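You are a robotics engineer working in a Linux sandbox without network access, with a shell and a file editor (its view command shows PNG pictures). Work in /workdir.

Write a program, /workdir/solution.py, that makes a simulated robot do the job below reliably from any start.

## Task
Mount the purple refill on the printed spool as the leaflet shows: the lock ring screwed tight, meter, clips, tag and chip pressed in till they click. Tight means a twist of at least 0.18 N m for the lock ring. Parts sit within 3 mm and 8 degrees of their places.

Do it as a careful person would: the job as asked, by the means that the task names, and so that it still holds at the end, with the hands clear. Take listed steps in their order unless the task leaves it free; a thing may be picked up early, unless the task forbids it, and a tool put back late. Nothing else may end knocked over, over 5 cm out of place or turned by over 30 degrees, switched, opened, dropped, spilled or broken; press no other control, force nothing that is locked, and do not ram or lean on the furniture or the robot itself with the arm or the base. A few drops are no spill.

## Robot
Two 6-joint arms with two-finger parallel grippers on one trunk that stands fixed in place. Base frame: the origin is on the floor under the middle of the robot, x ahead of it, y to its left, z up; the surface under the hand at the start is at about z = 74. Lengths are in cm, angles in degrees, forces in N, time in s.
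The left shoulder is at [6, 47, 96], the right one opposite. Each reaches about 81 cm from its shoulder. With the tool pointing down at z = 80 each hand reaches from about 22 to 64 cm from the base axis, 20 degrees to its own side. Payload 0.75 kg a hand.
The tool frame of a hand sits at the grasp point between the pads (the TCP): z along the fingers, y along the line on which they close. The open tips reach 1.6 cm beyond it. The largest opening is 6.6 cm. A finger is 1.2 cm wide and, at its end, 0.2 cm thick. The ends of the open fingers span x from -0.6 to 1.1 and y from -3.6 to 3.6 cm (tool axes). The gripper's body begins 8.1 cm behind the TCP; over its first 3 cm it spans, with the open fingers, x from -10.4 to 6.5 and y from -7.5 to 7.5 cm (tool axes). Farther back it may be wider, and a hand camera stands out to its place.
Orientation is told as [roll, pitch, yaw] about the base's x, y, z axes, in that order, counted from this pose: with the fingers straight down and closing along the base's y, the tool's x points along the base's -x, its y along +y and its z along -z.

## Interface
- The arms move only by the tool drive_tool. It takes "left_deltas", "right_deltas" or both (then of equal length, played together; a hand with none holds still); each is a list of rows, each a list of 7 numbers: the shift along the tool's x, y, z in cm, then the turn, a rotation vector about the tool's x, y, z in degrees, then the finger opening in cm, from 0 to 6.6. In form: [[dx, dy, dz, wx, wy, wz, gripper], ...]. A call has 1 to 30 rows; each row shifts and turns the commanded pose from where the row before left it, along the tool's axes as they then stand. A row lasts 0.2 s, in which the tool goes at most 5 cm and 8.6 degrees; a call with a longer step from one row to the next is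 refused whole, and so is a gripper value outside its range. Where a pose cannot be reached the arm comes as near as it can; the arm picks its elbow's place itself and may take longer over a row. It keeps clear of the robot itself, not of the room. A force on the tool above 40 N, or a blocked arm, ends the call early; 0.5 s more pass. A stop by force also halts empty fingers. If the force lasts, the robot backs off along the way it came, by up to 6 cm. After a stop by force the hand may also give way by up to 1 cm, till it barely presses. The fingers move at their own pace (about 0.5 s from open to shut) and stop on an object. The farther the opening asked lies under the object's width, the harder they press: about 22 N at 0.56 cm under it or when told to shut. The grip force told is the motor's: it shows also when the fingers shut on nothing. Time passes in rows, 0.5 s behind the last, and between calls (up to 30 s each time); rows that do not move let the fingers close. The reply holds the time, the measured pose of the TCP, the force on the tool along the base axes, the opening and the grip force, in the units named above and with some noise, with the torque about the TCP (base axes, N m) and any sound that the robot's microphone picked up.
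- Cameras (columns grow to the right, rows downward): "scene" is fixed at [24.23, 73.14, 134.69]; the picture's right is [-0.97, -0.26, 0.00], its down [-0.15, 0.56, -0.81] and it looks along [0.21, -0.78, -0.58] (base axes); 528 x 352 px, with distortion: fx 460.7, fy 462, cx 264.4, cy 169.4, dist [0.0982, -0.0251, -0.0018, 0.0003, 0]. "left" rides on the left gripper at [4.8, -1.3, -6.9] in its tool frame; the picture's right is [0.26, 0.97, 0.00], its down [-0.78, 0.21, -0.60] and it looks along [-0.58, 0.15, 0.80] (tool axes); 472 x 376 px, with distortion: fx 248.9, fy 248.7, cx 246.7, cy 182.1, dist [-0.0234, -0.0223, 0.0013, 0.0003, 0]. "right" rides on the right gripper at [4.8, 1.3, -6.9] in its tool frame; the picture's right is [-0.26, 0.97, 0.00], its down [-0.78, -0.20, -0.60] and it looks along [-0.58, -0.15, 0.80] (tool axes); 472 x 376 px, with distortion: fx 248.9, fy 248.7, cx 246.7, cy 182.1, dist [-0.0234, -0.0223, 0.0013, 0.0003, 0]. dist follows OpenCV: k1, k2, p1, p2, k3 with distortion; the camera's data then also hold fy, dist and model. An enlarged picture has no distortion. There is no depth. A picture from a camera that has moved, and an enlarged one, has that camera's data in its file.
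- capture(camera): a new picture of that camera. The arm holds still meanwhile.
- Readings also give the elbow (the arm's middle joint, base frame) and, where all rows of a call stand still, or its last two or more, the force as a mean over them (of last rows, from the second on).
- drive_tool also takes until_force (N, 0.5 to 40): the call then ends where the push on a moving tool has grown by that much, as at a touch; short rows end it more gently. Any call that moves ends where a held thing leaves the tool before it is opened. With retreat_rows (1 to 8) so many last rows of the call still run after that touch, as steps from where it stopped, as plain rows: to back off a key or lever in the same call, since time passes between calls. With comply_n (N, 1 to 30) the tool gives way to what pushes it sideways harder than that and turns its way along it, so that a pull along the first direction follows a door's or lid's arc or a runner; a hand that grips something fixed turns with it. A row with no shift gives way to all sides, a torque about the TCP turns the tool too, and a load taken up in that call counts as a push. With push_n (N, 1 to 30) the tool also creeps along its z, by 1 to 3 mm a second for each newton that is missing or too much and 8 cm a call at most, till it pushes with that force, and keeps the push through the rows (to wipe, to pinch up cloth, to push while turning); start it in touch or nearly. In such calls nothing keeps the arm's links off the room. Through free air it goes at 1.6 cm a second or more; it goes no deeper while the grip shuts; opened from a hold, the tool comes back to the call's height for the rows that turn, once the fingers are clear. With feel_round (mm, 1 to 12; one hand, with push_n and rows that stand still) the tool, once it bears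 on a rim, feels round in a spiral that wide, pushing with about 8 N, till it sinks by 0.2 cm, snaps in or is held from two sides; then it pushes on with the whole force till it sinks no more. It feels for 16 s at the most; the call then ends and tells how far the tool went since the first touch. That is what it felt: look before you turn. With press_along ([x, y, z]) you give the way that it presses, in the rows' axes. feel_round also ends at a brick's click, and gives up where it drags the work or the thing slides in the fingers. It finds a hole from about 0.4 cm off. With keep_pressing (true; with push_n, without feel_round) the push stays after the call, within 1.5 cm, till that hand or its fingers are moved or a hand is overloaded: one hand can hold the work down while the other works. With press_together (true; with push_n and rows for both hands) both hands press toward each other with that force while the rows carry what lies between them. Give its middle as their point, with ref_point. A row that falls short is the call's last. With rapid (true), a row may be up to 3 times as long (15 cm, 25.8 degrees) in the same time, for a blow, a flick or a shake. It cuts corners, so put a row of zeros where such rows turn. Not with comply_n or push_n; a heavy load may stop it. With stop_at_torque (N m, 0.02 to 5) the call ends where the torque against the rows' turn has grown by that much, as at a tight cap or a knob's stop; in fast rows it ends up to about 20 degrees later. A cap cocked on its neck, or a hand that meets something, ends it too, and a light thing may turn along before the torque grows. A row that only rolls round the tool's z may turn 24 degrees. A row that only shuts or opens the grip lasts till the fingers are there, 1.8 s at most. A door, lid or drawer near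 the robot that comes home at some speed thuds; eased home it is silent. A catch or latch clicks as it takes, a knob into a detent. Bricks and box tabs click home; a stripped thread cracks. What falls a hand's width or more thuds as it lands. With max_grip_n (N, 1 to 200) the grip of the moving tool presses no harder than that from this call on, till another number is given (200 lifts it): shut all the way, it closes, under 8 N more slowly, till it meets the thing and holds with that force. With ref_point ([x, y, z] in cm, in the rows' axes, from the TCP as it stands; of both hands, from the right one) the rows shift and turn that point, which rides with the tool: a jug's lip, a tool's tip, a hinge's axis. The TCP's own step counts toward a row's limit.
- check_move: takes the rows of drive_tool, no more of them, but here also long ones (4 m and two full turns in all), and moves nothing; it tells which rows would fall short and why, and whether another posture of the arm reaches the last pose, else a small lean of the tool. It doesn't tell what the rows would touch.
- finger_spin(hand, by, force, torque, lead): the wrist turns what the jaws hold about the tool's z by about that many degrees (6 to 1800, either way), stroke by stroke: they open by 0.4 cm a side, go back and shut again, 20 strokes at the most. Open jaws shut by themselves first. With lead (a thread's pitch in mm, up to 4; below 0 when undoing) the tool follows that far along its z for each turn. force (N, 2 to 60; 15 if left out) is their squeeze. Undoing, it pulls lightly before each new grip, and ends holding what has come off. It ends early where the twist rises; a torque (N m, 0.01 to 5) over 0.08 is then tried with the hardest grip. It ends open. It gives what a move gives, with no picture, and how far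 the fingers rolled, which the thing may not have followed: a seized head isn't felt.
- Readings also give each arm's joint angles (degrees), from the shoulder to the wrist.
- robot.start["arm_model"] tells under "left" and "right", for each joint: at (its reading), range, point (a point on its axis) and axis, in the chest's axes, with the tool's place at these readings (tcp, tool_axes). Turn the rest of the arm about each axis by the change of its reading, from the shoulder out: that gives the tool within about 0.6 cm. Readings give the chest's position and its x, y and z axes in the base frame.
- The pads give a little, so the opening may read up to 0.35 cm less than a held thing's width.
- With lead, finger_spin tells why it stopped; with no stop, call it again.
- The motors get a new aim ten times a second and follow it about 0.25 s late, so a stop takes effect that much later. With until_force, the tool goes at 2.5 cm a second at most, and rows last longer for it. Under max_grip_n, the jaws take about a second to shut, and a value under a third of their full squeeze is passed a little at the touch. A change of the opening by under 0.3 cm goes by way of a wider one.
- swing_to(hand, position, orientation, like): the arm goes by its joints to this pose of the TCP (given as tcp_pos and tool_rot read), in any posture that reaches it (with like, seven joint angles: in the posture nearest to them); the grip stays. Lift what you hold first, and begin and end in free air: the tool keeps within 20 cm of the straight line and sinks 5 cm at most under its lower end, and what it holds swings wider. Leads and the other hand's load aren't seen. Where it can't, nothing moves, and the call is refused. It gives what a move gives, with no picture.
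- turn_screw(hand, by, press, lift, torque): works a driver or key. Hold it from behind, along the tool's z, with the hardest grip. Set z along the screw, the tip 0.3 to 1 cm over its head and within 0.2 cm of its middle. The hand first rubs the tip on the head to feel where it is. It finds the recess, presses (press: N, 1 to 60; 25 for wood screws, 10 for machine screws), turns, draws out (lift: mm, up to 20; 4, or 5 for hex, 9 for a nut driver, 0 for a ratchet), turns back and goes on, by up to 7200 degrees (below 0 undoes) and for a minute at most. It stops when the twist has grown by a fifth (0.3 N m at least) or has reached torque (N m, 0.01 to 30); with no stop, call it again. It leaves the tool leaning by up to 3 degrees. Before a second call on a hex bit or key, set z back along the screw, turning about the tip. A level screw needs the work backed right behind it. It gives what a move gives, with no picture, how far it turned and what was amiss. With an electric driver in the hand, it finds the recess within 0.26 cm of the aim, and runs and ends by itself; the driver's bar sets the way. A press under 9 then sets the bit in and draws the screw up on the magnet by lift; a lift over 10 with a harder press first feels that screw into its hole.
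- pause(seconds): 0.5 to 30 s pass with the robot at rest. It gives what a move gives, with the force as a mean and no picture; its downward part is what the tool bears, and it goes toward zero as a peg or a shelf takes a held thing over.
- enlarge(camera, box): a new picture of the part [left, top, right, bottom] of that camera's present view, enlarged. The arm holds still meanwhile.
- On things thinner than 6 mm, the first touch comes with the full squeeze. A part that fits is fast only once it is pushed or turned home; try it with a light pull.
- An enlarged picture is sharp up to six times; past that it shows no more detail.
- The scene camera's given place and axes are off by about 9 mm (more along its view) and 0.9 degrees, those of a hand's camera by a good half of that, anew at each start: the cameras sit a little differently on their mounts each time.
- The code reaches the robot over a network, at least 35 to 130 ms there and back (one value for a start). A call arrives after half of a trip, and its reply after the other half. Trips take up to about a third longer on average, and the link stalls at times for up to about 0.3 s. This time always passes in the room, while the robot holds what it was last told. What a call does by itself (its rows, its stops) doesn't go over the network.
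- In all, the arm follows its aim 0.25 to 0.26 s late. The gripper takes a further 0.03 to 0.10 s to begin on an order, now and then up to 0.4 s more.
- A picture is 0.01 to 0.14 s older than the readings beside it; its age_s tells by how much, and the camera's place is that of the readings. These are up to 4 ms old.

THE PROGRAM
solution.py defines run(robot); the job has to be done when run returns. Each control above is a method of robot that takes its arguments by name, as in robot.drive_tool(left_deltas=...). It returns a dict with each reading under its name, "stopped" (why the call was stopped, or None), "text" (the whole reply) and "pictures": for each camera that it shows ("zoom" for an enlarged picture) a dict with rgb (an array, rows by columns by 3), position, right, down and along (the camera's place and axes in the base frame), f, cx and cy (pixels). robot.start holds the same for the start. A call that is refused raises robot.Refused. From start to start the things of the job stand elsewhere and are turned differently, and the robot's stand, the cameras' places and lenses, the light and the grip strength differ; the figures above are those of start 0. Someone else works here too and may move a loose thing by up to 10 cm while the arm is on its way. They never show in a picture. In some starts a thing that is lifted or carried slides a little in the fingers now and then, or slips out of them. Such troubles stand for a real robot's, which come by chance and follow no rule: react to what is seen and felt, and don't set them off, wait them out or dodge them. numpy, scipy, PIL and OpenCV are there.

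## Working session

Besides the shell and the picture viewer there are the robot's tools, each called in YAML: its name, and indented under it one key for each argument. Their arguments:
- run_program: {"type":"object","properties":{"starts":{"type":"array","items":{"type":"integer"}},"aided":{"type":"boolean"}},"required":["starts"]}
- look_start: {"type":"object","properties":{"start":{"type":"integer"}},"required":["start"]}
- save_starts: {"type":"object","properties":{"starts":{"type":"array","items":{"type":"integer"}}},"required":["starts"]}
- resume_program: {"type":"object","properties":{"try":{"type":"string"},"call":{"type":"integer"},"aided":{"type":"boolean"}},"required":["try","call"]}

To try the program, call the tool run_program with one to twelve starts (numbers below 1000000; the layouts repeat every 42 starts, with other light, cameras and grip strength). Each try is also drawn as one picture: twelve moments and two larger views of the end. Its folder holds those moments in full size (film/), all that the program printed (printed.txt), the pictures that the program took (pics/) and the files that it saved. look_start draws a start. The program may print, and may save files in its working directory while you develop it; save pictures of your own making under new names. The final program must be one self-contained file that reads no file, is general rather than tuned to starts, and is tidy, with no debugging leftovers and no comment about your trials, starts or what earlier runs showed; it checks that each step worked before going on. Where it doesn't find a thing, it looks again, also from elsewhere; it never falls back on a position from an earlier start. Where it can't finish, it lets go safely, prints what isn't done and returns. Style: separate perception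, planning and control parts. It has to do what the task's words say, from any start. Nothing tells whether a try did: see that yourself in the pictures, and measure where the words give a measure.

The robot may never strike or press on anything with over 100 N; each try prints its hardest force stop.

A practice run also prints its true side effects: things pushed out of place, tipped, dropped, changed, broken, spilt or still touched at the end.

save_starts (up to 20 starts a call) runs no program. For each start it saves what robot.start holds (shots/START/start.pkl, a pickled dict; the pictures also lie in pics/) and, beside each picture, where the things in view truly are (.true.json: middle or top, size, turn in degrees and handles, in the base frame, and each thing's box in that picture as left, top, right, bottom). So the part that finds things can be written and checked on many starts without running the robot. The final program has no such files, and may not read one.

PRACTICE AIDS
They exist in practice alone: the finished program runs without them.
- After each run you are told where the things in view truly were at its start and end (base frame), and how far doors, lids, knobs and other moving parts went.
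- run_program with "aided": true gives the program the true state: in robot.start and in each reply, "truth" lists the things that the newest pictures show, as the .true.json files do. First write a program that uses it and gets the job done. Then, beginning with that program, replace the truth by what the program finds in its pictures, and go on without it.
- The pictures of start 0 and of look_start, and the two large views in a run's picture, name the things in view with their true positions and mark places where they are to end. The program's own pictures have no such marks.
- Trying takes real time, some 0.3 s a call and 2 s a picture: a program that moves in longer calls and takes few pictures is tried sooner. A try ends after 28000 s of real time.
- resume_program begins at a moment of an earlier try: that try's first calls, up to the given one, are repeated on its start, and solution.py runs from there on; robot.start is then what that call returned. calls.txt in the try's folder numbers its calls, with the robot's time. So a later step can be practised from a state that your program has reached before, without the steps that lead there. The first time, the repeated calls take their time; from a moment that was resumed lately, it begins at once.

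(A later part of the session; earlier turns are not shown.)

```bash
cd /workdir && cat src/27_finding.py src/30_calibration.py src/40_planning.py
```

```text
# ======================================================================
# Perception: finding the parts and the mat.
# ======================================================================

CELL = 0.25
GRID = np.dstack(np.meshgrid(np.arange(14, 78, CELL), np.arange(-42, 64, CELL), indexing="ij"))


def from_above(picture, height):
    """The picture's logarithmic colours laid out on the grid at this height, and which cells it shows."""
    points = apply(inverse(picture.camera), np.dstack([GRID, np.full(GRID.shape[:2], height)]))
    pixels = picture.pixels(points)
    colours = np.log(cv2.GaussianBlur(picture.rgb, (0, 0), 0.8) + 10)
    laid = cv2.remap(colours, pixels.astype(np.float32), None, cv2.INTER_LINEAR, borderMode=cv2.BORDER_REPLICATE)
    return cv2.GaussianBlur(laid, (0, 0), 0.8), picture.holds(pixels)


def on_circle(image, radius):
    """For each cell, the values on a circle round it."""
    steps = np.round(arc(radius / CELL, 0, count=12)[:, :2]).astype(int)
    return np.array([np.roll(image, step, (0, 1)) for step in steps])


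def spots_of(picture, mark, foot, faint):
    """The points that show a mark on a part with its foot at this height, the clearest first.

    A faint mark need only show weakly, or to some sides, as on a part that lies off the mat.
    """
    laid, shown = from_above(picture, foot + mark.height)
    rich, poor = (on_circle(mark.colour(laid), radius) / mark.contrast for radius in (mark.rich, mark.poor))
    contrast = shown * (3 * np.tanh(rich - poor).mean(0) if faint else np.sort(rich, 0)[3] - np.sort(poor, 0)[10])
    peaks = (contrast > 1) & (contrast == cv2.dilate(contrast, np.ones((13, 13))))
    points = np.c_[GRID[peaks], np.full(peaks.sum(), foot + mark.height)][np.argsort(-contrast[peaks])]
    return points[~picture.hides(apply(inverse(picture.camera), points))]


def mat_in(picture, table):
    """The cells in which the picture shows the green of the mat."""
    laid, shown = from_above(picture, table)
    return shown & (laid[..., 1] - np.maximum(laid[..., 0], laid[..., 2]) > 0.15)


def whole_mat(cells):
    """The convex patch round the largest piece of these cells."""
    cells = cv2.morphologyEx(cells.astype(np.uint8), cv2.MORPH_OPEN, np.ones((3, 3)))
    outlines = cv2.findContours(cells, cv2.RETR_EXTERNAL, cv2.CHAIN_APPROX_SIMPLE)[0]
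    return cv2.fillConvexPoly(np.zeros_like(cells), cv2.convexHull(max(outlines, key=cv2.contourArea)), 1)


def doubt(part, across, height, lean, yaw):
    """How far a fit may move a part from its guess; a round part keeps its yaw."""
    return [across, across, height, lean, lean, yaw if part.symmetry else 0.01]


def yaw_turns(part, swing, step=5):
    swing = min(swing, part.symmetry / 2) // step * step
    return [turn("z", yaw) for yaw in np.arange(-swing, swing + 1, step)]


def stood_up(picture, part, place, foot):
    """The upright pose with its foot at this height that shows in the picture where this one does."""
    top = picture.ground(picture.project(apply(place, [0, 0, part.mark.height])), foot + part.mark.height)
    return upright(*top[:2], foot, yaw_of(place))


def find_upright(picture, part, guess, foot, reach, swing):
    """Fit a part that stands at a known height, within this distance and yaw of the guess."""
    place = upright(*guess[:2, 3], foot, yaw_of(guess))
    scales = (0.92, 0.96, 1, 1.04, 1.08) if reach > 2 else (1,)
    place = stood_up(picture, part, search(picture, part, place, reach, yaw_turns(part, swing), scales), foot)
    place = stood_up(picture, part, search(picture, part, place, 0.3, yaw_turns(part, min(swing, 4), 2)), foot)
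    return refine(picture, part, place, doubt(part, 0.5, 0.2, 0.5, np.clip(swing, 0.5, 5)))


def find_free(picture, part, guess, reach, swing):
    """Fit a part whose height and lean are in doubt as well."""
    place = search(picture, part, guess, reach, yaw_turns(part, swing))
    place = search(picture, part, place, reach, yaw_turns(part, 6, 3), np.arange(0.88, 1.13, 0.03))
    return refine(picture, part, place, doubt(part, 1, 1, 5, 5))


def find_held(picture, part, tool, hold):
    """Fit a part in the fingers. It keeps its hold unless it has clearly slid or swung there."""
    shape, spread, fine = against_anything(part), doubt(part, 0.1, 0.1, 2, 2), (0.1, 0.05, 0.05)
    best = refine(picture, shape, tool @ hold, spread, fine)
    needed = max(best.support + 0.15, 0.45)
    for swing in range(-24, 25, 4) if best.support < 0.75 else ():
        swung = tool @ shift(*TIP) @ turn("y", swing) @ shift(*-TIP) @ hold
        slides = [inverse(swung) @ shift(z=-drop) @ swung for drop in np.arange(-0.5, 1.1, 0.1)]
        guess = search(picture, shape, swung, 0.08 * part.radius, slides)
        fit = refine(picture, shape, guess, spread, (0.05 * part.radius,) + fine)
        if fit.support - abs(swing) / 150 > needed:
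            best, needed = fit, fit.support - abs(swing) / 150
    return best


# ======================================================================
# Perception: calibrating joints and hand cameras from what the cameras see.
# ======================================================================

def fit_mount(arm, picture):
    """Where the camera sits on the hand, from a picture of the fingertips, and how well that fits."""
    picture.fingers, shape = (), fingertips(picture.opening)
    tips = search(picture, shape, arm.tool @ shift(*TIP), 1.2, scales=np.arange(0.84, 1.17, 0.02))
    fit = refine(picture, shape, tips, [0.3, 0.3, 0.3, 0.3, 0.3, 0.6], (0.15, 0.08, 0.04, 0.03, 0.03))
    return shift(*TIP) @ inverse(fit.place) @ picture.camera, fit.support


class Calibration:
    """Joint offsets and camera mounts under which all sightings of the level plates agree."""

    ARM_SPREAD = np.r_[np.radians([1, 1, 1, 2.5, 2.5, 2.5]), [0.08] * 3, [0.6] * 3, np.radians([0.5] * 3)]
    SIGHTING_SPREAD = np.r_[0.04, 0.04, 0.04, np.radians([0.2, 0.2, 0.12])]
    MOUNT_SPREAD = np.r_[0.01, 0.01, 0.02, np.radians([0.5, 0.5, 0.2])]

    def __init__(self, arms):
        self.arms, self.table = arms, TABLE
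        self.sightings, self.mounts, self.landmarks = [], [], {}

    def add_mount(self, arm, mount):
        self.mounts.append((arm, mount))

    def add_sighting(self, picture, landmark, place):
        self.sightings.append((picture.arm, picture.joints, landmark, inverse(picture.camera) @ place))
        self.landmarks.setdefault(landmark, np.r_[place[:2, 3], yaw_of(place)])

    def place_of(self, landmark):
        x, y, yaw = self.landmarks[landmark]
        return upright(x, y, self.table, yaw)

    def error_of(self, sighting):
        arm, joints, landmark, seen = sighting
        return difference(arm.true_tool(joints) @ arm.mount @ seen, self.place_of(landmark)) / self.SIGHTING_SPREAD

    def is_sound(self, arm):
        """Whether this arm has sightings enough, and nearly all of them agree."""
        agree = [np.abs(self.error_of(sighting)).max() < 6 for sighting in self.sightings if sighting[0] is arm]
        return sum(agree) >= max(5, 0.75 * len(agree)) and any(owner is arm for owner, _ in self.mounts)

    def solve(self):
        values = np.concatenate([arm.corrections for arm in self.arms] + [[self.table], *self.landmarks.values()])
        for tolerance in (np.inf, np.inf, 6, 4, 3):
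            misfit = self._misfit(values)
            slopes = np.transpose([self._misfit(values + 1e-4 * unit) - misfit for unit in np.eye(len(values))]) / 1e-4
            weights = 1 / np.sqrt(1 + (misfit / tolerance) ** 2)
            values = values - np.linalg.lstsq(slopes * weights[:, None], misfit * weights, rcond=None)[0]
        self._misfit(values)

    def _misfit(self, values):
        misfit = []
        for arm in self.arms:
            arm.correct(values[:15])
            misfit.append(values[:15] / self.ARM_SPREAD)
            values = values[15:]
        self.table = values[0]
        self.landmarks = dict(zip(self.landmarks, values[1:].reshape(-1, 3)))
        misfit.append([(self.table - TABLE) / 0.1])
        for arm, mount in self.mounts:
            misfit.append(to_twist(shift(*-TIP) @ arm.mount @ inverse(mount) @ shift(*TIP)) / self.MOUNT_SPREAD)
        return np.concatenate(misfit + [self.error_of(sighting) for sighting in self.sightings])


# ======================================================================
# Planning: where the spool is put together, which hand takes a part how,
# from where it looks, and on what way it goes.
# ======================================================================

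def hand_points(opening, camera):
    """Points on the outside of the hand, in the tool's frame: (fingers, body and camera)."""
    fingers = [[x, side * (opening / 2 + y), TIP[2] - back]
               for back in (0, 0.8, 1.6, 2.5, 3.5, 5, 7) for side in (-1, 1)
               for x, y in ((-0.3 - 0.35 * back, 0.1 * back), (0.7 + 0.23 * back, 0.15 + 0.36 * back),
                            (-0.3 - 0.1 * back, 0.15 + 0.36 * back), (0.7 + 0.23 * back, 0))]
    body = [[x, y, -8.1] for x in np.linspace(-10.4, 6.5, 7) for y in np.linspace(-7.5, 7.5, 6)]
    body += [[x, y, z] for x in (-10.4, 6.5) for y in (-7.5, 0, 7.5) for z in (-11, -16)]
    lens = apply(camera, [[x, y, z] for x in (-2, 0, 2) for y in (-2, 2) for z in (0, -2.3)])
    return np.array(fingers), np.r_[body, lens]


def moved_points(poses, points):
    return np.einsum("nij,mj->nmi", poses[:, :3, :3], points) + poses[:, None, :3, 3]


def strain(arm, tools):
    """How awkward these tool poses are for the arm: 0 for easy, infinite for out of reach."""
    wrist = tools[:, :3, 3] - Chain.WRIST * tools[:, :3, 2] - arm.chain.shoulder
    span = np.linalg.norm(wrist, axis=1)
    azimuth = np.arctan2(wrist[:, 1], wrist[:, 0])
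    slope = np.arcsin(wrist[:, 2] / span) - np.arccos(np.clip(span / FULL_SPAN, 0, 1))
    forearm = np.c_[np.cos(slope) * np.cos(azimuth), np.cos(slope) * np.sin(azimuth), np.sin(slope)]
    hinge = np.cross(forearm, tools[:, :3, 2])
    hinge /= np.linalg.norm(hinge, axis=1)[:, None]
    bend = np.degrees(np.arccos((forearm * tools[:, :3, 2]).sum(1)))
    roll = np.degrees(np.arccos(np.clip((hinge * tools[:, :3, 1]).sum(1), -1, 1)))
    level = hinge[:, 1] * np.cos(azimuth) - hinge[:, 0] * np.sin(azimuth)
    possible = (span < FULL_SPAN - 1.6) & (span > 22) & (bend > 14) & (bend < 116) & (roll < 160) & (level > 0.2)
    cost = (np.maximum(span - 52, 0) / 4) ** 2 + (roll / 150) ** 4 + (np.maximum(32 - bend, 0) / 8) ** 2
    return np.where(possible, cost, np.inf)


def drawn_in(arm, tool):
    """The tool pose, drawn level toward the shoulder if the arm is too short for it."""
    wrist = arm.chain.to_wrist(tool)
    share = np.sqrt((FULL_SPAN - 1.5) ** 2 - wrist[2] ** 2) / np.hypot(*wrist[:2])
    return shift(*wrist[:2] * min(share - 1, 0)) @ tool


def outward(arm, point):
    """The heading from the shoulder to a point."""
    return np.degrees(np.arctan2(*(point - arm.chain.shoulder)[1::-1]))


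class Layout:
    """What is known of the table: the parts, the spool made of them, the mat, and the leaflet behind it."""

    def __init__(self):
        self.table = TABLE
        self.hub = Thing(HUB)
        self.spool, self.loose = [self.hub], [Thing(seat.part) for seat in SEATS]
        self.site, self.shunned = None, []
        self.spots, self.room = np.zeros((0, 2)), np.zeros(0)
        self.far_edge = [0], [NEAREST_LEAFLET]

    @property
    def things(self):
        return [thing for thing in self.spool + self.loose if thing.place is not None]

    def mounted(self, *parts):
        """The last of these parts that went on the spool."""
        return [thing for thing in self.spool if thing.part in parts][-1]

    def move(self, thing, place):
        """Note a thing's place; all that is on the spool moves with its large parts."""
        if thing in self.spool[:3] and thing.place is not None:
            change = place @ inverse(thing.place)
            for other in self.spool:
                other.place = change @ other.place
        thing.place = place

    def set_mat(self, cells):
        mat = whole_mat(cells)
        room = cv2.distanceTransform(mat, cv2.DIST_L2, 5)[::4, ::4] * CELL
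        self.spots, self.room = GRID[::4, ::4][room > 0], room[room > 0]
        columns = np.flatnonzero(mat.any(0))[16:-16]
        self.far_edge = GRID[0, columns, 1], (GRID[..., 0] * mat).max(0)[columns]

    def clearance(self, points, without=()):
        """The distance from each point to the nearest part, the leaflet or the robot's trunk."""
        x, y, z = np.moveaxis(points, -1, 0)
        distance = np.minimum(x - TRUNK_FRONT, np.interp(y, *self.far_edge) + LEAFLET_SLOPE * (z - self.table) - x)
        for thing in self.things:
            if thing not in without:
                local = apply(inverse(thing.place), points)
                radius = np.hypot(local[..., 0], local[..., 1])
                for _, outer, foot, top in thing.part.body:
                    beyond = np.maximum(local[..., 2] - top, foot - local[..., 2])
                    distance = np.minimum(distance, np.maximum(radius - outer, beyond))
        return distance

    def crowding(self, arm, tools, opening, held=None):
        """How near the hand comes to things at these poses: 0 for well clear, infinite for touching."""
        fingers, body = (moved_points(tools, points) for points in hand_points(opening, arm.mount))
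        room = np.minimum(self.clearance(body).min(1), body[..., 2].min(1) - self.table) - 0.5
        room = np.minimum(room, 4 * self.clearance(fingers, [held]).min(1))
        cost = np.where(room > 0.2, (np.maximum(2 - room, 0)) ** 2, np.inf)
        for owner, tool, penalty in self.shunned:
            if owner is arm:
                cost[np.abs((tools - tool) * [5, 5, 5, 1]).max((1, 2)) < 1] += penalty
        return cost

    def free_spots(self, thing):
        """Spots on the mat where this thing can be set down, and how much room there is to spare."""
        room = self.room + 1
        for other in self.things:
            if other is not thing:
                room = np.minimum(room, np.hypot(*(self.spots - other.place[:2, 3]).T) - other.part.radius)
        if thing is not self.hub and self.site is not None:
            room = np.minimum(room, np.hypot(*(self.spots - self.site).T) - PLATE_RADIUS - 1.5)
        spare = room - thing.part.radius
        return self.spots[spare > 1.2], spare[spare > 1.2]

    def in_the_way(self, site):
        return [thing for thing in self.loose
                if np.hypot(*(thing.place[:2, 3] - site)) < PLATE_RADIUS + thing.part.radius + 1.5]


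def choose_site(layout, arms):
    """Where the spool is best put together: in easy reach, with little to clear away or to pass from hand to hand."""
    sites = np.r_[[layout.hub.place[:2, 3]], layout.spots[layout.room > PLATE_RADIUS + 0.3]]
    reaches = np.array([np.hypot(*(sites - arm.chain.shoulder[:2]).T) for arm in arms])
    cost = (np.maximum(reaches.min(0) - 46, 0) / 5) ** 2 + 100 * (reaches.min(0) > 55)
    cost += (np.maximum(37 - sites[:, 0], 0) / 2) ** 2 + 2 * (np.arange(len(sites)) > 0)
    cost += np.maximum(sites[:, 0] + 10 - np.interp(sites[:, 1], *layout.far_edge), 0) ** 2
    for thing in layout.loose:
        radius = thing.part.radius
        apart = np.hypot(*(sites - thing.place[:2, 3]).T) - PLATE_RADIUS - radius
        cost += np.where(apart < 1.5, 1.5 + 0.2 * radius ** 2, 0.3 * np.maximum(3.5 - apart, 0))
        takers = np.array([np.hypot(*(thing.middle - arm.chain.shoulder)[:2]) < 63 for arm in arms])
        cost += ~((reaches < 60) & takers[:, None]).any(0) * (0.5 + 0.2 * radius)
    return sites[cost.argmin()]


def opening_for(grip):
    return min(grip.width + 1.3, WIDE_OPEN)


def grasp_pose(part, grip, heading, tilt):
    """The tool's pose in the part's frame; a tilted finger keeps its lower corner at the grip's height."""
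    forward = min(part.height - grip.height, 1.2) / 2 * np.tan(np.radians(tilt))
    tips = shift(forward, grip.offset, grip.height + 0.5 * abs(np.sin(np.radians(tilt))))
    return turn("z", heading) @ tips @ tool_down(0, tilt) @ shift(*-TIP)


@dataclass
class Transfer:
    """One hand's way of taking a thing and bringing it to a place."""
    arm: "Arm"
    grip: Grip
    grasp: np.ndarray
    goal: np.ndarray
    final: bool = True


class Planner:
    """Weighs all grasps of one thing, for both hands."""

    TILTS = (0, 10, -10, 18, -18, 26, -26, 33, -33, 40, 47, 54)
    RELAY_COST = 5.0

    def __init__(self, layout, arms, thing):
        self.layout, self.arms, self.thing = layout, arms, thing
        choices = [(grip, heading, tilt) for grip in thing.part.grips for heading in grip.headings
                   for tilt in self.TILTS if abs(tilt) <= grip.steepest]
        self.grips = [grip for grip, _, _ in choices]
        self.tilts = np.array([tilt for _, _, tilt in choices])
        self.slant = (self.tilts / 18) ** 2 + 0.3 * (self.tilts < 0)
        self.grasps = np.array([grasp_pose(thing.part, *choice) for choice in choices])
        self.picking = {arm: self.cost(arm, thing.place) + self.slant for arm in arms}

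    def reaching(self, arm, place, rise=4):
        tools = place @ self.grasps
        return np.maximum(strain(arm, tools), 0.5 * strain(arm, shift(z=rise) @ tools))

    def cost(self, arm, place, rise=4):
        cost = self.reaching(arm, place, rise)
        for grip in self.thing.part.grips:
            chosen = np.isfinite(cost) & [other is grip for other in self.grips]
            if chosen.any():
                cost[chosen] += self.layout.crowding(arm, place @ self.grasps[chosen], opening_for(grip), self.thing)
        return cost

    def plan(self, goals, rise, steepest):
        """The next transfer toward one of the goals: straight there, or to a spot where it is taken anew."""
        best, least, onward = None, np.inf, {}
        for arm in self.arms:
            costs = np.array([self.cost(arm, goal, rise) for goal in goals])
            onward[arm] = np.where(np.abs(self.tilts) <= steepest, costs.min(0) + self.slant, np.inf)
            total = self.picking[arm] + onward[arm]
            k = total.argmin()
            if total[k] < least:
                best, least = Transfer(arm, self.grips[k], self.grasps[k], goals[costs[:, k].argmin()]), total[k]
        if least > self.RELAY_COST:
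            relay, cost = self.relay(onward)
            if cost + self.RELAY_COST < least:
                return relay
        return best

    def relay(self, onward):
        """The best transfer to a free spot from which the hands go on at these costs, and the cost of it all."""
        spots, spare = self.layout.free_spots(self.thing)
        symmetry = self.thing.part.symmetry
        places = [(upright(*spot, self.layout.table, yaw), np.maximum(3 - room, 0))
                  for spot, room in zip(spots, spare) if not (spot % (2 if len(spots) < 600 else 3)).any()
                  for yaw in range(0, symmetry or 1, 90 if symmetry > 180 else 30)]

        def both_legs(place, narrow, weigh):
            costs = {arm: weigh(arm, place) for arm in self.arms}
            arm = min(self.arms, key=lambda arm: (self.picking[arm] + costs[arm]).min())
            first = self.picking[arm] + costs[arm]
            second = min((onward[other] + costs[other] + self.slant).min() for other in self.arms)
            k = first.argmin()
            cost = first[k] + second + narrow + gap(place, self.thing.place) / 30
            return Transfer(arm, self.grips[k], self.grasps[k], place, False), cost

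        places.sort(key=lambda entry: both_legs(*entry, self.reaching)[1])
        options = [both_legs(*entry, self.cost) for entry in places[:60]]
        return min([(None, np.inf)] + options, key=lambda option: option[1])


def view_of(layout, arm, tool, thing):
    """The share of a thing's edges that the hand's camera would see from this tool pose."""
    picture = Picture(arm.lens, arm)
    picture.joints = arm.joints_for(tool)
    return coverage(picture.behind([other for other in layout.things if other is not thing]), thing.part, thing.place)


def choose_view(layout, arm, thing, heading=None):
    """A tool pose from which the camera sees a thing well, looking along about this heading; None if there is none."""
    ahead = outward(arm, thing.middle)
    heading = ahead if heading is None else heading
    options = [(side, tilt, extra) for side in (*(heading + np.arange(0, 360, 45)), ahead)
               for tilt in (0, 10, 20, 30, 40, -12, -24) for extra in (0, 4, 9)]
    tools = np.array([arm.viewpoint(thing.middle, 15 + thing.part.radius + extra, tool_down(side, tilt))
                      for side, tilt, extra in options])
    cost = strain(arm, tools) + layout.crowding(arm, shift(z=-1.5) @ tools, arm.grip)
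    cost += [abs(wrap(side - heading)) / 90 + (tilt / 20) ** 2 + extra / 9 for side, tilt, extra in options]
    for k in np.argsort(cost)[:20]:
        cost[k] -= 100 + 6 * view_of(layout, arm, tools[k], thing) if np.isfinite(cost[k]) else 0
    return tools[cost.argmin()] if np.isfinite(cost.min()) else None


def choose_peek(layout, arm, hover, held, base):
    """A tool pose beside the hovering one from which the camera sees the base past the held thing."""
    hold, place = inverse(arm.tool) @ held.place, held.place
    tools = np.array([shift(*step[:2]) @ hover for step in np.r_[arc(5, 0, count=8), arc(9, 0, count=12)]])
    cost = strain(arm, tools) / 20 + layout.crowding(arm, tools, arm.opening, held)
    for k in np.flatnonzero(np.isfinite(cost)):
        held.place = tools[k] @ hold
        cost[k] += gap(tools[k], arm.tool) / 200 - view_of(layout, arm, tools[k], base)
    held.place = place
    return tools[cost.argmin()] if np.isfinite(cost.min()) else hover


def way(layout, arm, goal, held=None):
    """Tool poses that lead to the goal with hand and load clear of things. A load is kept as low as can be."""
    start, count = arm.tool, 24
    points = np.concatenate(hand_points(max(arm.opening, arm.grip), arm.mount))
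    lowest = min(start[2, 3], goal[2, 3])
    if held:
        radius = held.part.radius
        foot = np.concatenate([arc(share * radius, 0, count=16)[:, :3] for share in (0.1, 0.6, 1)])
        points = np.r_[points, apply(inverse(start) @ held.place, foot)]
    elif gap(start, goal) > 8:
        lowest = max(lowest, layout.table + HUB_HEIGHT + 4)
    line, levels = arm.between(start, goal, count), lowest + np.arange(16)
    paths = np.array([[drawn_in(arm, shift(z=level - tool[2, 3]) @ tool) for tool in line] for level in levels])
    swept = moved_points(paths.reshape(-1, 4, 4), points)
    room = np.minimum(layout.clearance(swept, [held]).min(1), swept[..., 2].min(1) - layout.table)
    needed = np.minimum(room, 1.4).reshape(len(levels), -1).round(1).argmax(0)
    level = needed.max()
    if not held:
        return [drawn_in(arm, shift(z=max(levels[level] - end[2, 3], 0)) @ end) for end in (start, goal)] + [goal]
    splits = [(needed[:k + 1].max(), k, needed[k:].max()) for k in range(count + 1)]
    first, k, second = min(splits, key=lambda split: split[0] * split[1] + split[2] * (count - split[1]))
    if abs(first - second) < 3:
        return [paths[level, 0], paths[level, -1], goal]
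    return [paths[first, 0], paths[first, k], paths[second, k], paths[second, -1], goal]


def choose_rest(layout, arm, held):
    """The nearest free place where the hand can set down what it holds; None if there is none."""
    spots, _ = layout.free_spots(held)
    places = np.array([upright(*spot, layout.table, yaw_of(held.place)) for spot in spots]).reshape(-1, 4, 4)
    tools = places @ inverse(held.place) @ arm.tool
    cost = strain(arm, tools) + layout.crowding(arm, tools, WIDE_OPEN, held)
    cost += np.hypot(*(spots - held.place[:2, 3]).T) / 5
    return places[cost.argmin()] if np.isfinite(cost).any() else None
```

```bash
cd /workdir && cat src/50_arm.py src/70_handling.py
```

```text
# ======================================================================
# Control: one arm with its hand and camera.
# ======================================================================

def to_rows(path):
    """The steps along a path of tool poses, as the robot takes them."""
    return np.array([to_twist(inverse(a) @ b) for a, b in zip(path, path[1:])]) * np.r_[1, 1, 1, [180 / np.pi] * 3]


class Arm:
    """Drives the true tool pose, which is the read one with the calibration's corrections."""

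    DEAD_BAND = np.radians([0.08, 0.67, 0.38, 0.16, 0.21, 0.08])
    NOTICEABLE = np.radians([0.04, 0.12, 0.2, 0.2, 0.15, 0.1])
    WOBBLE = np.outer(np.repeat([-1.7, 1.5, -1.35, 1.2, -1.05, 0.9, -0.7], 2), np.radians([0.08, 0.62, -0.38, 0.17, -0.25, 0.08]))

    def __init__(self, robot, hand):
        self.robot, self.hand = robot, hand
        self.chain = Chain(robot.start, hand)
        self.lens = robot.start["pictures"][hand]
        self.told_mount = inverse(self.chain.rest_tool) @ camera_pose(self.lens)
        self.correct(np.zeros(15))
        self.joints, self.aim, self.lag = self.chain.rest.copy(), self.chain.rest.copy(), np.zeros(6)
        self.grip, self.clicks = WIDE_OPEN, 0
        self.read(robot.start)

    def correct(self, corrections):
        """Take on joint offsets (6), a shift of the fingers (3) and a twist of the camera's mount (6)."""
        self.corrections = np.array(corrections)
        self.offsets, self.finger_shift = corrections[:6], shift(*corrections[6:9])
        self.mount = self.told_mount @ from_twist(corrections[9:])

    def true_tool(self, joints):
        return self.chain.forward(joints + self.offsets) @ self.finger_shift

    def joints_for(self, tool):
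        return self.chain.posture(tool @ inverse(self.finger_shift)) - self.offsets

    @property
    def tool(self):
        return self.true_tool(self.joints)

    def read(self, reply):
        roll, pitch, yaw = reply[f"{self.hand}_tool_rot"]
        told = upright(*reply[f"{self.hand}_tcp_pos"], yaw) @ turn("y", pitch) @ turn("x", roll) @ turn("y", 180)
        self.joints = self.chain.solve(told, np.radians(reply[f"{self.hand}_joint angles"])[Chain.JOINTS])
        self.opening = reply[f"{self.hand}_opening"]
        self.twist = reply[f"{self.hand}_torque"][2]
        self.squeeze = reply[f"{self.hand}_gripper_force"]

    def call(self, control, **arguments):
        """Use one of the robot's controls, and listen for a click."""
        reply = getattr(self.robot, control)(**arguments)
        self.clicks += "snap" in str(reply.get("heard"))
        return reply

    def deltas(self, rows):
        return {f"{self.hand}_deltas": [[*map(float, row), float(self.grip)] for row in rows]}

    def drive(self, rows):
        """Play rows of six numbers with the present grip; returns why they were stopped, if they were."""
        for first in range(0, len(rows), 30):
            reply = self.call("drive_tool", **self.deltas(rows[first:first + 30]))
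            self.read(reply)
            if reply["stopped"]:
                return reply["stopped"]
        return None

    def can_reach(self, tool):
        """Whether the robot finds that it can take this tool pose without meeting itself."""
        rows = self.rows(self.aim, self.joints_for(tool), 4.0)
        rows = to_rows(self.chain.path(self.aim, self.joints_for(tool), min(len(rows), 30)))
        return f"row {len(rows)}:" not in self.call("check_move", **self.deltas(rows))["text"]

    def rows(self, first, last, pace):
        """Rows that lead the commanded pose from one joint aim to another."""
        steps = to_rows(self.chain.path(first, last, 8)).reshape(8, 2, 3)
        shifts, turns = np.linalg.norm(steps, axis=2).max(0) * 8
        return to_rows(self.chain.path(first, last, int(max(shifts / pace, turns / min(7.5, 2.5 * pace + 1))) + 1))

    def between(self, start, end, count):
        return self.chain.path(self.joints_for(start), self.joints_for(end), count, start, end)

    def move(self, goal, pace=4.0):
        """One move toward the goal. It first takes up the slack that friction leaves in the joints."""
        change = self.joints_for(goal) - self.joints
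        slack = np.clip(np.abs(change) / self.NOTICEABLE, 0, 1) * (np.sign(change) * self.DEAD_BAND - self.lag)
        return self.steer([(self.aim + slack, 4.0), (self.aim + slack + change, pace)])

    def settle(self, goal):
        """Move to a goal close by, with a dying wobble of the aim that shakes the joints free of their friction."""
        aim = self.aim - self.lag + self.joints_for(goal) - self.joints
        stopped = self.steer([(aim, 0.6), *((aim + swing, 4.0) for swing in self.WOBBLE), (aim, 4.0)])
        self.lag = self.lag * bool(stopped)
        return stopped

    def steer(self, legs):
        """Lead the command along these legs (joint aim, pace), keeping track of what friction holds back."""
        aims, paces = zip(*legs)
        before, rows = self.joints, list(map(self.rows, [self.aim, *aims], aims, paces))
        stopped = self.drive(np.concatenate(rows))
        moved = self.joints - before
        lag = np.clip(self.lag + aims[-1] - self.aim - moved, -self.DEAD_BAND, self.DEAD_BAND)
        self.lag = np.where(np.abs(moved) > np.radians(0.15), np.sign(moved) * self.DEAD_BAND, lag)
        self.aim = self.joints + self.lag if stopped else aims[-1]
        return stopped

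    def lean(self, force, rest, pace=0.3):
        """Press straight down with this force, by aiming past the resting aim as far as the joints give."""
        give = self.chain.give(self.joints, [0, 0, -force])
        return self.steer([(rest + give, pace)])

    def set_grip(self, opening):
        self.grip = opening
        self.drive([np.zeros(6)])

    def photograph(self, point=None, radius=None):
        """An enlarged picture of the ball of this radius around a point, or else of the whole view."""
        height, width = self.lens["rgb"].shape[:2]
        half = middle = np.array([width, height]) / 2
        if point is not None:
            x, y, depth = apply(inverse(self.tool @ self.mount), point)
            slant = 1 + (x * x + y * y) / depth ** 2
            half = half * np.clip(self.lens["f"] * radius * slant / depth / half[1], 1 / 6, 1)
            middle = np.array([x, y]) / depth * self.lens["f"] + [self.lens["cx"], self.lens["cy"]]
            middle = np.clip(middle, half, np.array([width, height]) - half)
        box = [float(value) for value in np.r_[middle - half, middle + half]]
        return Picture(self.call("enlarge", camera=self.hand, box=box)["pictures"]["zoom"], self)

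    def sight(self, rise=17):
        """The camera's frame on the hand, turned so that its z axis passes above the fingers."""
        return self.mount @ turn("x", rise)

    def viewpoint(self, point, distance, axes):
        """The tool pose with these axes that has the point in sight at this distance."""
        return pose(axes[:3, :3], point - axes[:3, :3] @ apply(self.sight(), [0, 0, distance]))

    def aimed(self, tool, point):
        """The tool pose turned on the spot, as little as needed, to have the point in sight."""
        for _ in range(6):
            sight = tool @ self.sight()
            way = point - sight[:3, 3]
            tool = displaced(tool, np.r_[0, 0, 0, np.cross(sight[:3, 2], way / np.linalg.norm(way))])
        return tool


# ======================================================================
# Control: taking, carrying and fitting one part, guided by the hand's camera.
# ======================================================================

class Trouble(Exception):
    """Something did not go as planned."""


class Hand:
    """What one hand does with the parts."""

    TIGHT = 0.33
    # outward from the shoulder, and across
    NUDGES = ((0, 0, 0), (0, 0, 0), (-0.12, 0, 0), (0, 0.12, 0), (0, -0.12, 0), (0.12, 0, 0))

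    def __init__(self, arm, layout):
        self.arm, self.layout = arm, layout
        self.held, self.grip, self.hold = None, None, None

    # Moving

    def go(self, tool, pace=4.0):
        self.check(self.arm.move(tool, pace))
        if np.abs(difference(tool, self.arm.tool) * Chain.LEVER).max() > 2.5:
            raise Trouble("the hand did not get where it was sent")

    def check(self, stopped):
        """After a move: make sure that it ran to its end, and that the load is still in the fingers."""
        if self.held:
            if self.arm.squeeze < 5:
                self.arm.set_grip(0)
            if self.arm.opening < self.grip.width - 0.6:
                name, self.held = self.held.part.name, None
                raise Trouble(f"the {name} slipped out of the fingers")
            self.held.place = self.arm.tool @ self.hold
        if stopped:
            raise Trouble(stopped)

    def travel(self, goal):
        """Go to a tool pose, over the things on the table."""
        for tool in way(self.layout, self.arm, goal, self.held):
            if np.abs(difference(tool, self.arm.tool) * Chain.LEVER).max() > 0.7 or self.arm.grip > self.arm.opening + 1:
                self.go(tool, 3.0 if self.held else 4.0)

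    def rise(self, height):
        self.go(drawn_in(self.arm, shift(z=height) @ self.arm.tool), 1.0)

    def park(self):
        side = np.sign(self.arm.chain.shoulder[1])
        parked = shift(28, 38 * side, self.layout.table + 26) @ tool_down(-20 * side)
        if np.linalg.norm(difference(parked, self.arm.tool)) > 3:
            self.travel(parked)

    def descend(self, goal, point, tolerance):
        """Come down to a tool pose, and bring a point of the tool to within this distance of its place."""
        arm = self.arm
        if arm.tool[2, 3] > goal[2, 3] + 0.9:
            self.go(shift(z=0.6) @ goal, 0.6)
        for _ in range(3):
            self.check(arm.settle(goal))
            if np.linalg.norm((apply(goal, point) - apply(arm.tool, point)) * [1, 1, 0.6]) < tolerance:
                break

    # Looking

    def picture_of(self, thing, margin):
        picture = self.arm.photograph(thing.middle, thing.part.radius + margin)
        return picture.behind([other for other in self.layout.things if other is not thing])

    def locate(self, thing, reach, swing=15, least=0.5):
        """Correct a thing's place from a picture; it may be this far and this much turned from where it was."""
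        picture = self.picture_of(thing, reach + 0.3)
        if lean_of(thing.place) < 3:
            fit = find_upright(picture, thing.part, thing.place, self.layout.table + thing.level, reach, swing)
        else:
            fit = find_free(picture, thing.part, thing.place, reach, swing)
        if fit.support < least:
            raise Trouble(f"the {thing.part.name} is not where it was")
        self.layout.move(thing, fit.place)

    def look_at(self, thing, heading=None):
        tool = choose_view(self.layout, self.arm, thing, heading)
        if tool is None:
            raise Trouble(f"there is no way to look at the {thing.part.name}")
        self.travel(tool)

    def inspect_spool(self, swing=15):
        face = self.layout.mounted(HUB, FLANGE)
        self.look_at(face)
        self.locate(face, 2.0, swing)

    def follow(self, base):
        """Correct the place of the part that the held one goes on, from what shows of it."""
        face = self.layout.mounted(HUB, FLANGE)
        for thing in {face: None, base: None}:
            fit = refine(self.picture_of(thing, 0.6), thing.part, thing.place, doubt(thing.part, 0.15, 0.05, 0.2, 0.7))
            if fit.support > 0.35 and thing is face:
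                self.layout.move(face, fit.place)
            elif fit.support > 0.35:
                thing.place = fit.place

    def check_hold(self):
        """Correct the held part's pose in the hand from a picture; it may have slid or swung in the fingers."""
        thing, arm = self.held, self.arm
        fit = find_held(arm.photograph(thing.middle, thing.part.radius + 1.0), thing.part, arm.tool, self.hold)
        if fit.support > 0.35:
            thing.place, self.hold = fit.place, inverse(arm.tool) @ fit.place

    def check_seat(self, thing, seat, within):
        """Make sure that a thing sits on its seat, a pose in the base frame; the lock ring may have any yaw."""
        picture = self.picture_of(thing, 1.5)
        if thing.part is RING:
            seat = upright(*seat[:3, 3], yaw_of(search(picture, RING, seat, 0.6, yaw_turns(RING, 15, 3))))
        fit = refine(picture, thing.part, seat, doubt(thing.part, 0.2, 0.3, 2, 4))
        off = to_twist(inverse(seat) @ fit.place)
        if fit.support < 0.4 or np.abs(off[:3]).max() > within or np.degrees(np.abs(off[3:])).max() > 7:
            raise Trouble(f"the {thing.part.name} is not on its seat")
        return fit.place

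    # Taking and letting go

    def grab(self, thing, grip, grasp):
        """Come down on a thing from just over it, and shut the fingers."""
        arm = self.arm
        arm.grip = opening_for(grip)
        self.travel(shift(z=thing.part.height - grip.height + 1.2) @ thing.place @ grasp)
        self.locate(thing, 0.7)
        self.descend(thing.place @ grasp, TIP, 0.17)
        arm.set_grip(0)
        if not -0.5 < arm.opening - grip.width < 0.35:
            arm.set_grip(opening_for(grip))
            raise Trouble(f"the fingers did not get hold of the {thing.part.name}")
        self.held, self.grip, self.hold = thing, grip, inverse(arm.tool) @ thing.place
        self.hold[1, 3] = inverse(grasp)[1, 3]
        thing.place = arm.tool @ self.hold

    def take(self, thing, transfer):
        tool = thing.place @ transfer.grasp
        self.layout.shunned.append((self.arm, tool, 3))
        self.arm.grip = WIDE_OPEN
        self.look_at(thing, np.degrees(np.arctan2(-tool[0, 1], tool[1, 1])))
        self.locate(thing, 1.5)
        self.grab(thing, transfer.grip, transfer.grasp)
        self.check_hold()
        self.rise(2)
        self.check_hold()

    def release(self):
        """Open the fingers, and lift them clear of the part."""
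        part, grip, self.held = self.held.part, self.grip, None
        self.arm.set_grip(min(grip.width + 1.0, WIDE_OPEN))
        self.rise(part.height - grip.height + 2)

    def put_down(self, place):
        thing = self.held
        self.travel(shift(z=1.6) @ place @ inverse(self.hold))
        self.check_hold()
        self.descend(shift(z=-0.05) @ place @ inverse(self.hold), self.hold[:3, 3], 0.25)
        thing.place, thing.level = place, 0.0
        self.release()
        self.locate(thing, 1.0)

    # Fitting

    def off_seat(self, base, pose_on_base):
        """How far the held part is beside its pose on the base, and how far over it."""
        x, y, height = (inverse(base.place @ pose_on_base) @ self.held.place)[:3, 3]
        return np.hypot(x, y), height

    def over(self, base, pose_on_base, height):
        """The tool pose that has the held part this high over its pose on the base."""
        return base.place @ shift(z=height) @ pose_on_base @ inverse(self.hold)

    def approach(self, base, pose_on_base, height):
        """Carry the held part to this height over its seat, and make sure that the spool is still there."""
        face = self.layout.mounted(HUB, FLANGE)
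        if self.held.part is COIL:
            self.travel(choose_peek(self.layout, self.arm, self.over(base, pose_on_base, height), self.held, face))
            self.locate(face, 1.5)
        self.travel(self.over(base, pose_on_base, height))
        self.check_hold()
        if self.held.part is not COIL:
            self.locate(face, 0.8, 0, least=0.35)

    def align(self, base, pose_on_base, height):
        """Bring the held part to this height over its seat, and exactly in line with it."""
        self.check_hold()
        self.follow(base)
        self.descend(self.over(base, pose_on_base, height), self.hold[:3, 3], 0.11)

    def lower(self, base, pose_on_base, end):
        """Lower the held part in short steps to this height, or until it is held up."""
        start = self.off_seat(base, pose_on_base)[1]
        for height in np.linspace(start, end, int(abs(start - end) / 1.1) + 2)[1:]:
            goal = self.over(base, pose_on_base, height)
            self.go(goal, 0.25)
            if self.off_seat(base, pose_on_base)[1] > height + 0.25:
                self.check(self.arm.settle(goal))
            if self.off_seat(base, pose_on_base)[1] > height + 0.35:
                break

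    def has_entered(self, seat, base, pose_on_base, depth):
        beside, height = self.off_seat(base, pose_on_base)
        return beside < 0.3 and height < seat.entry - depth

    def slide_on(self, seat, base, pose_on_base):
        """Lower the held part onto or into the hub; returns whether it went down as far as it should."""
        self.lower(base, pose_on_base, seat.entry - 0.55)
        if not self.has_entered(seat, base, pose_on_base, 0.23):
            return False
        if seat.end < seat.entry - 1:
            self.lower(base, pose_on_base, seat.end)
        return self.off_seat(base, pose_on_base)[1] < seat.end + 0.45

    def press_in(self, seat, base, pose_on_base):
        """Press the held part onto its seat harder and harder; returns whether it clicked."""
        arm, clicks = self.arm, self.arm.clicks
        self.lower(base, pose_on_base, 0)
        rest = arm.aim
        for force in (6, 11, 16, 22):
            if arm.clicks == clicks and (force < 12 or self.has_entered(seat, base, pose_on_base, 0.15)):
                self.check(arm.lean(force, rest))
        if arm.aim is not rest:
            self.check(arm.steer([(rest, 0.3)]))
        return arm.clicks > clicks

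    def mount(self, seat, base, pose_on_base):
        """Put the held part on its seat and let go of it. If it catches on the rim, try again a hair to the side."""
        self.approach(base, pose_on_base, seat.entry + 1.6)
        self.descend(self.over(base, pose_on_base, seat.entry + 0.7), self.hold[:3, 3], np.inf)
        for nudge in self.NUDGES:
            aim = shift(*apply(turn("z", outward(self.arm, base.middle) - yaw_of(base.place)), nudge)) @ pose_on_base
            self.align(base, aim, seat.entry + 0.45)
            if (self.press_in if seat.clicks else self.slide_on)(seat, base, aim):
                return self.release()
            self.go(self.over(base, pose_on_base, seat.entry + 1.2), 0.5)
        raise Trouble(f"the {seat.part.name} does not go on")

    # Screwing

    def turn_ring(self, ring):
        """Take the ring anew and screw it down as far as the wrist turns; returns whether it is tight."""
        arm, grip = self.arm, RING.grips[0]
        ring.place = upright(*ring.place[:3, 3], yaw_of(ring.place))
        heading = round(wrap(outward(arm, ring.middle) + 140 - yaw_of(ring.place)) / 30) * 30
        self.grab(ring, grip, grasp_pose(RING, grip, heading, 0) @ shift(x=TIP[0]))
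        clockwise = -np.sign(arm.chain.axes[5, 2])
        rest, push, twists = arm.aim.copy(), 4, [0, 0]
        self.check(arm.lean(push, rest))
        while min(twists[-2:]) < self.TIGHT and rest[5] * clockwise < np.radians(135):
            rest[5] += clockwise * np.radians(15 if twists[-1] > 0.12 else 30)
            self.check(arm.lean(push, rest, 3.0))
            twists.append(arm.twist)
            if 0.12 < arm.twist < self.TIGHT + 0.03:
                push = min(push + 4, 24)
        rest[5] = arm.joints[5]
        self.check(arm.steer([(rest, 0.5)]))
        self.release()
        return min(twists[-2:]) >= self.TIGHT
```

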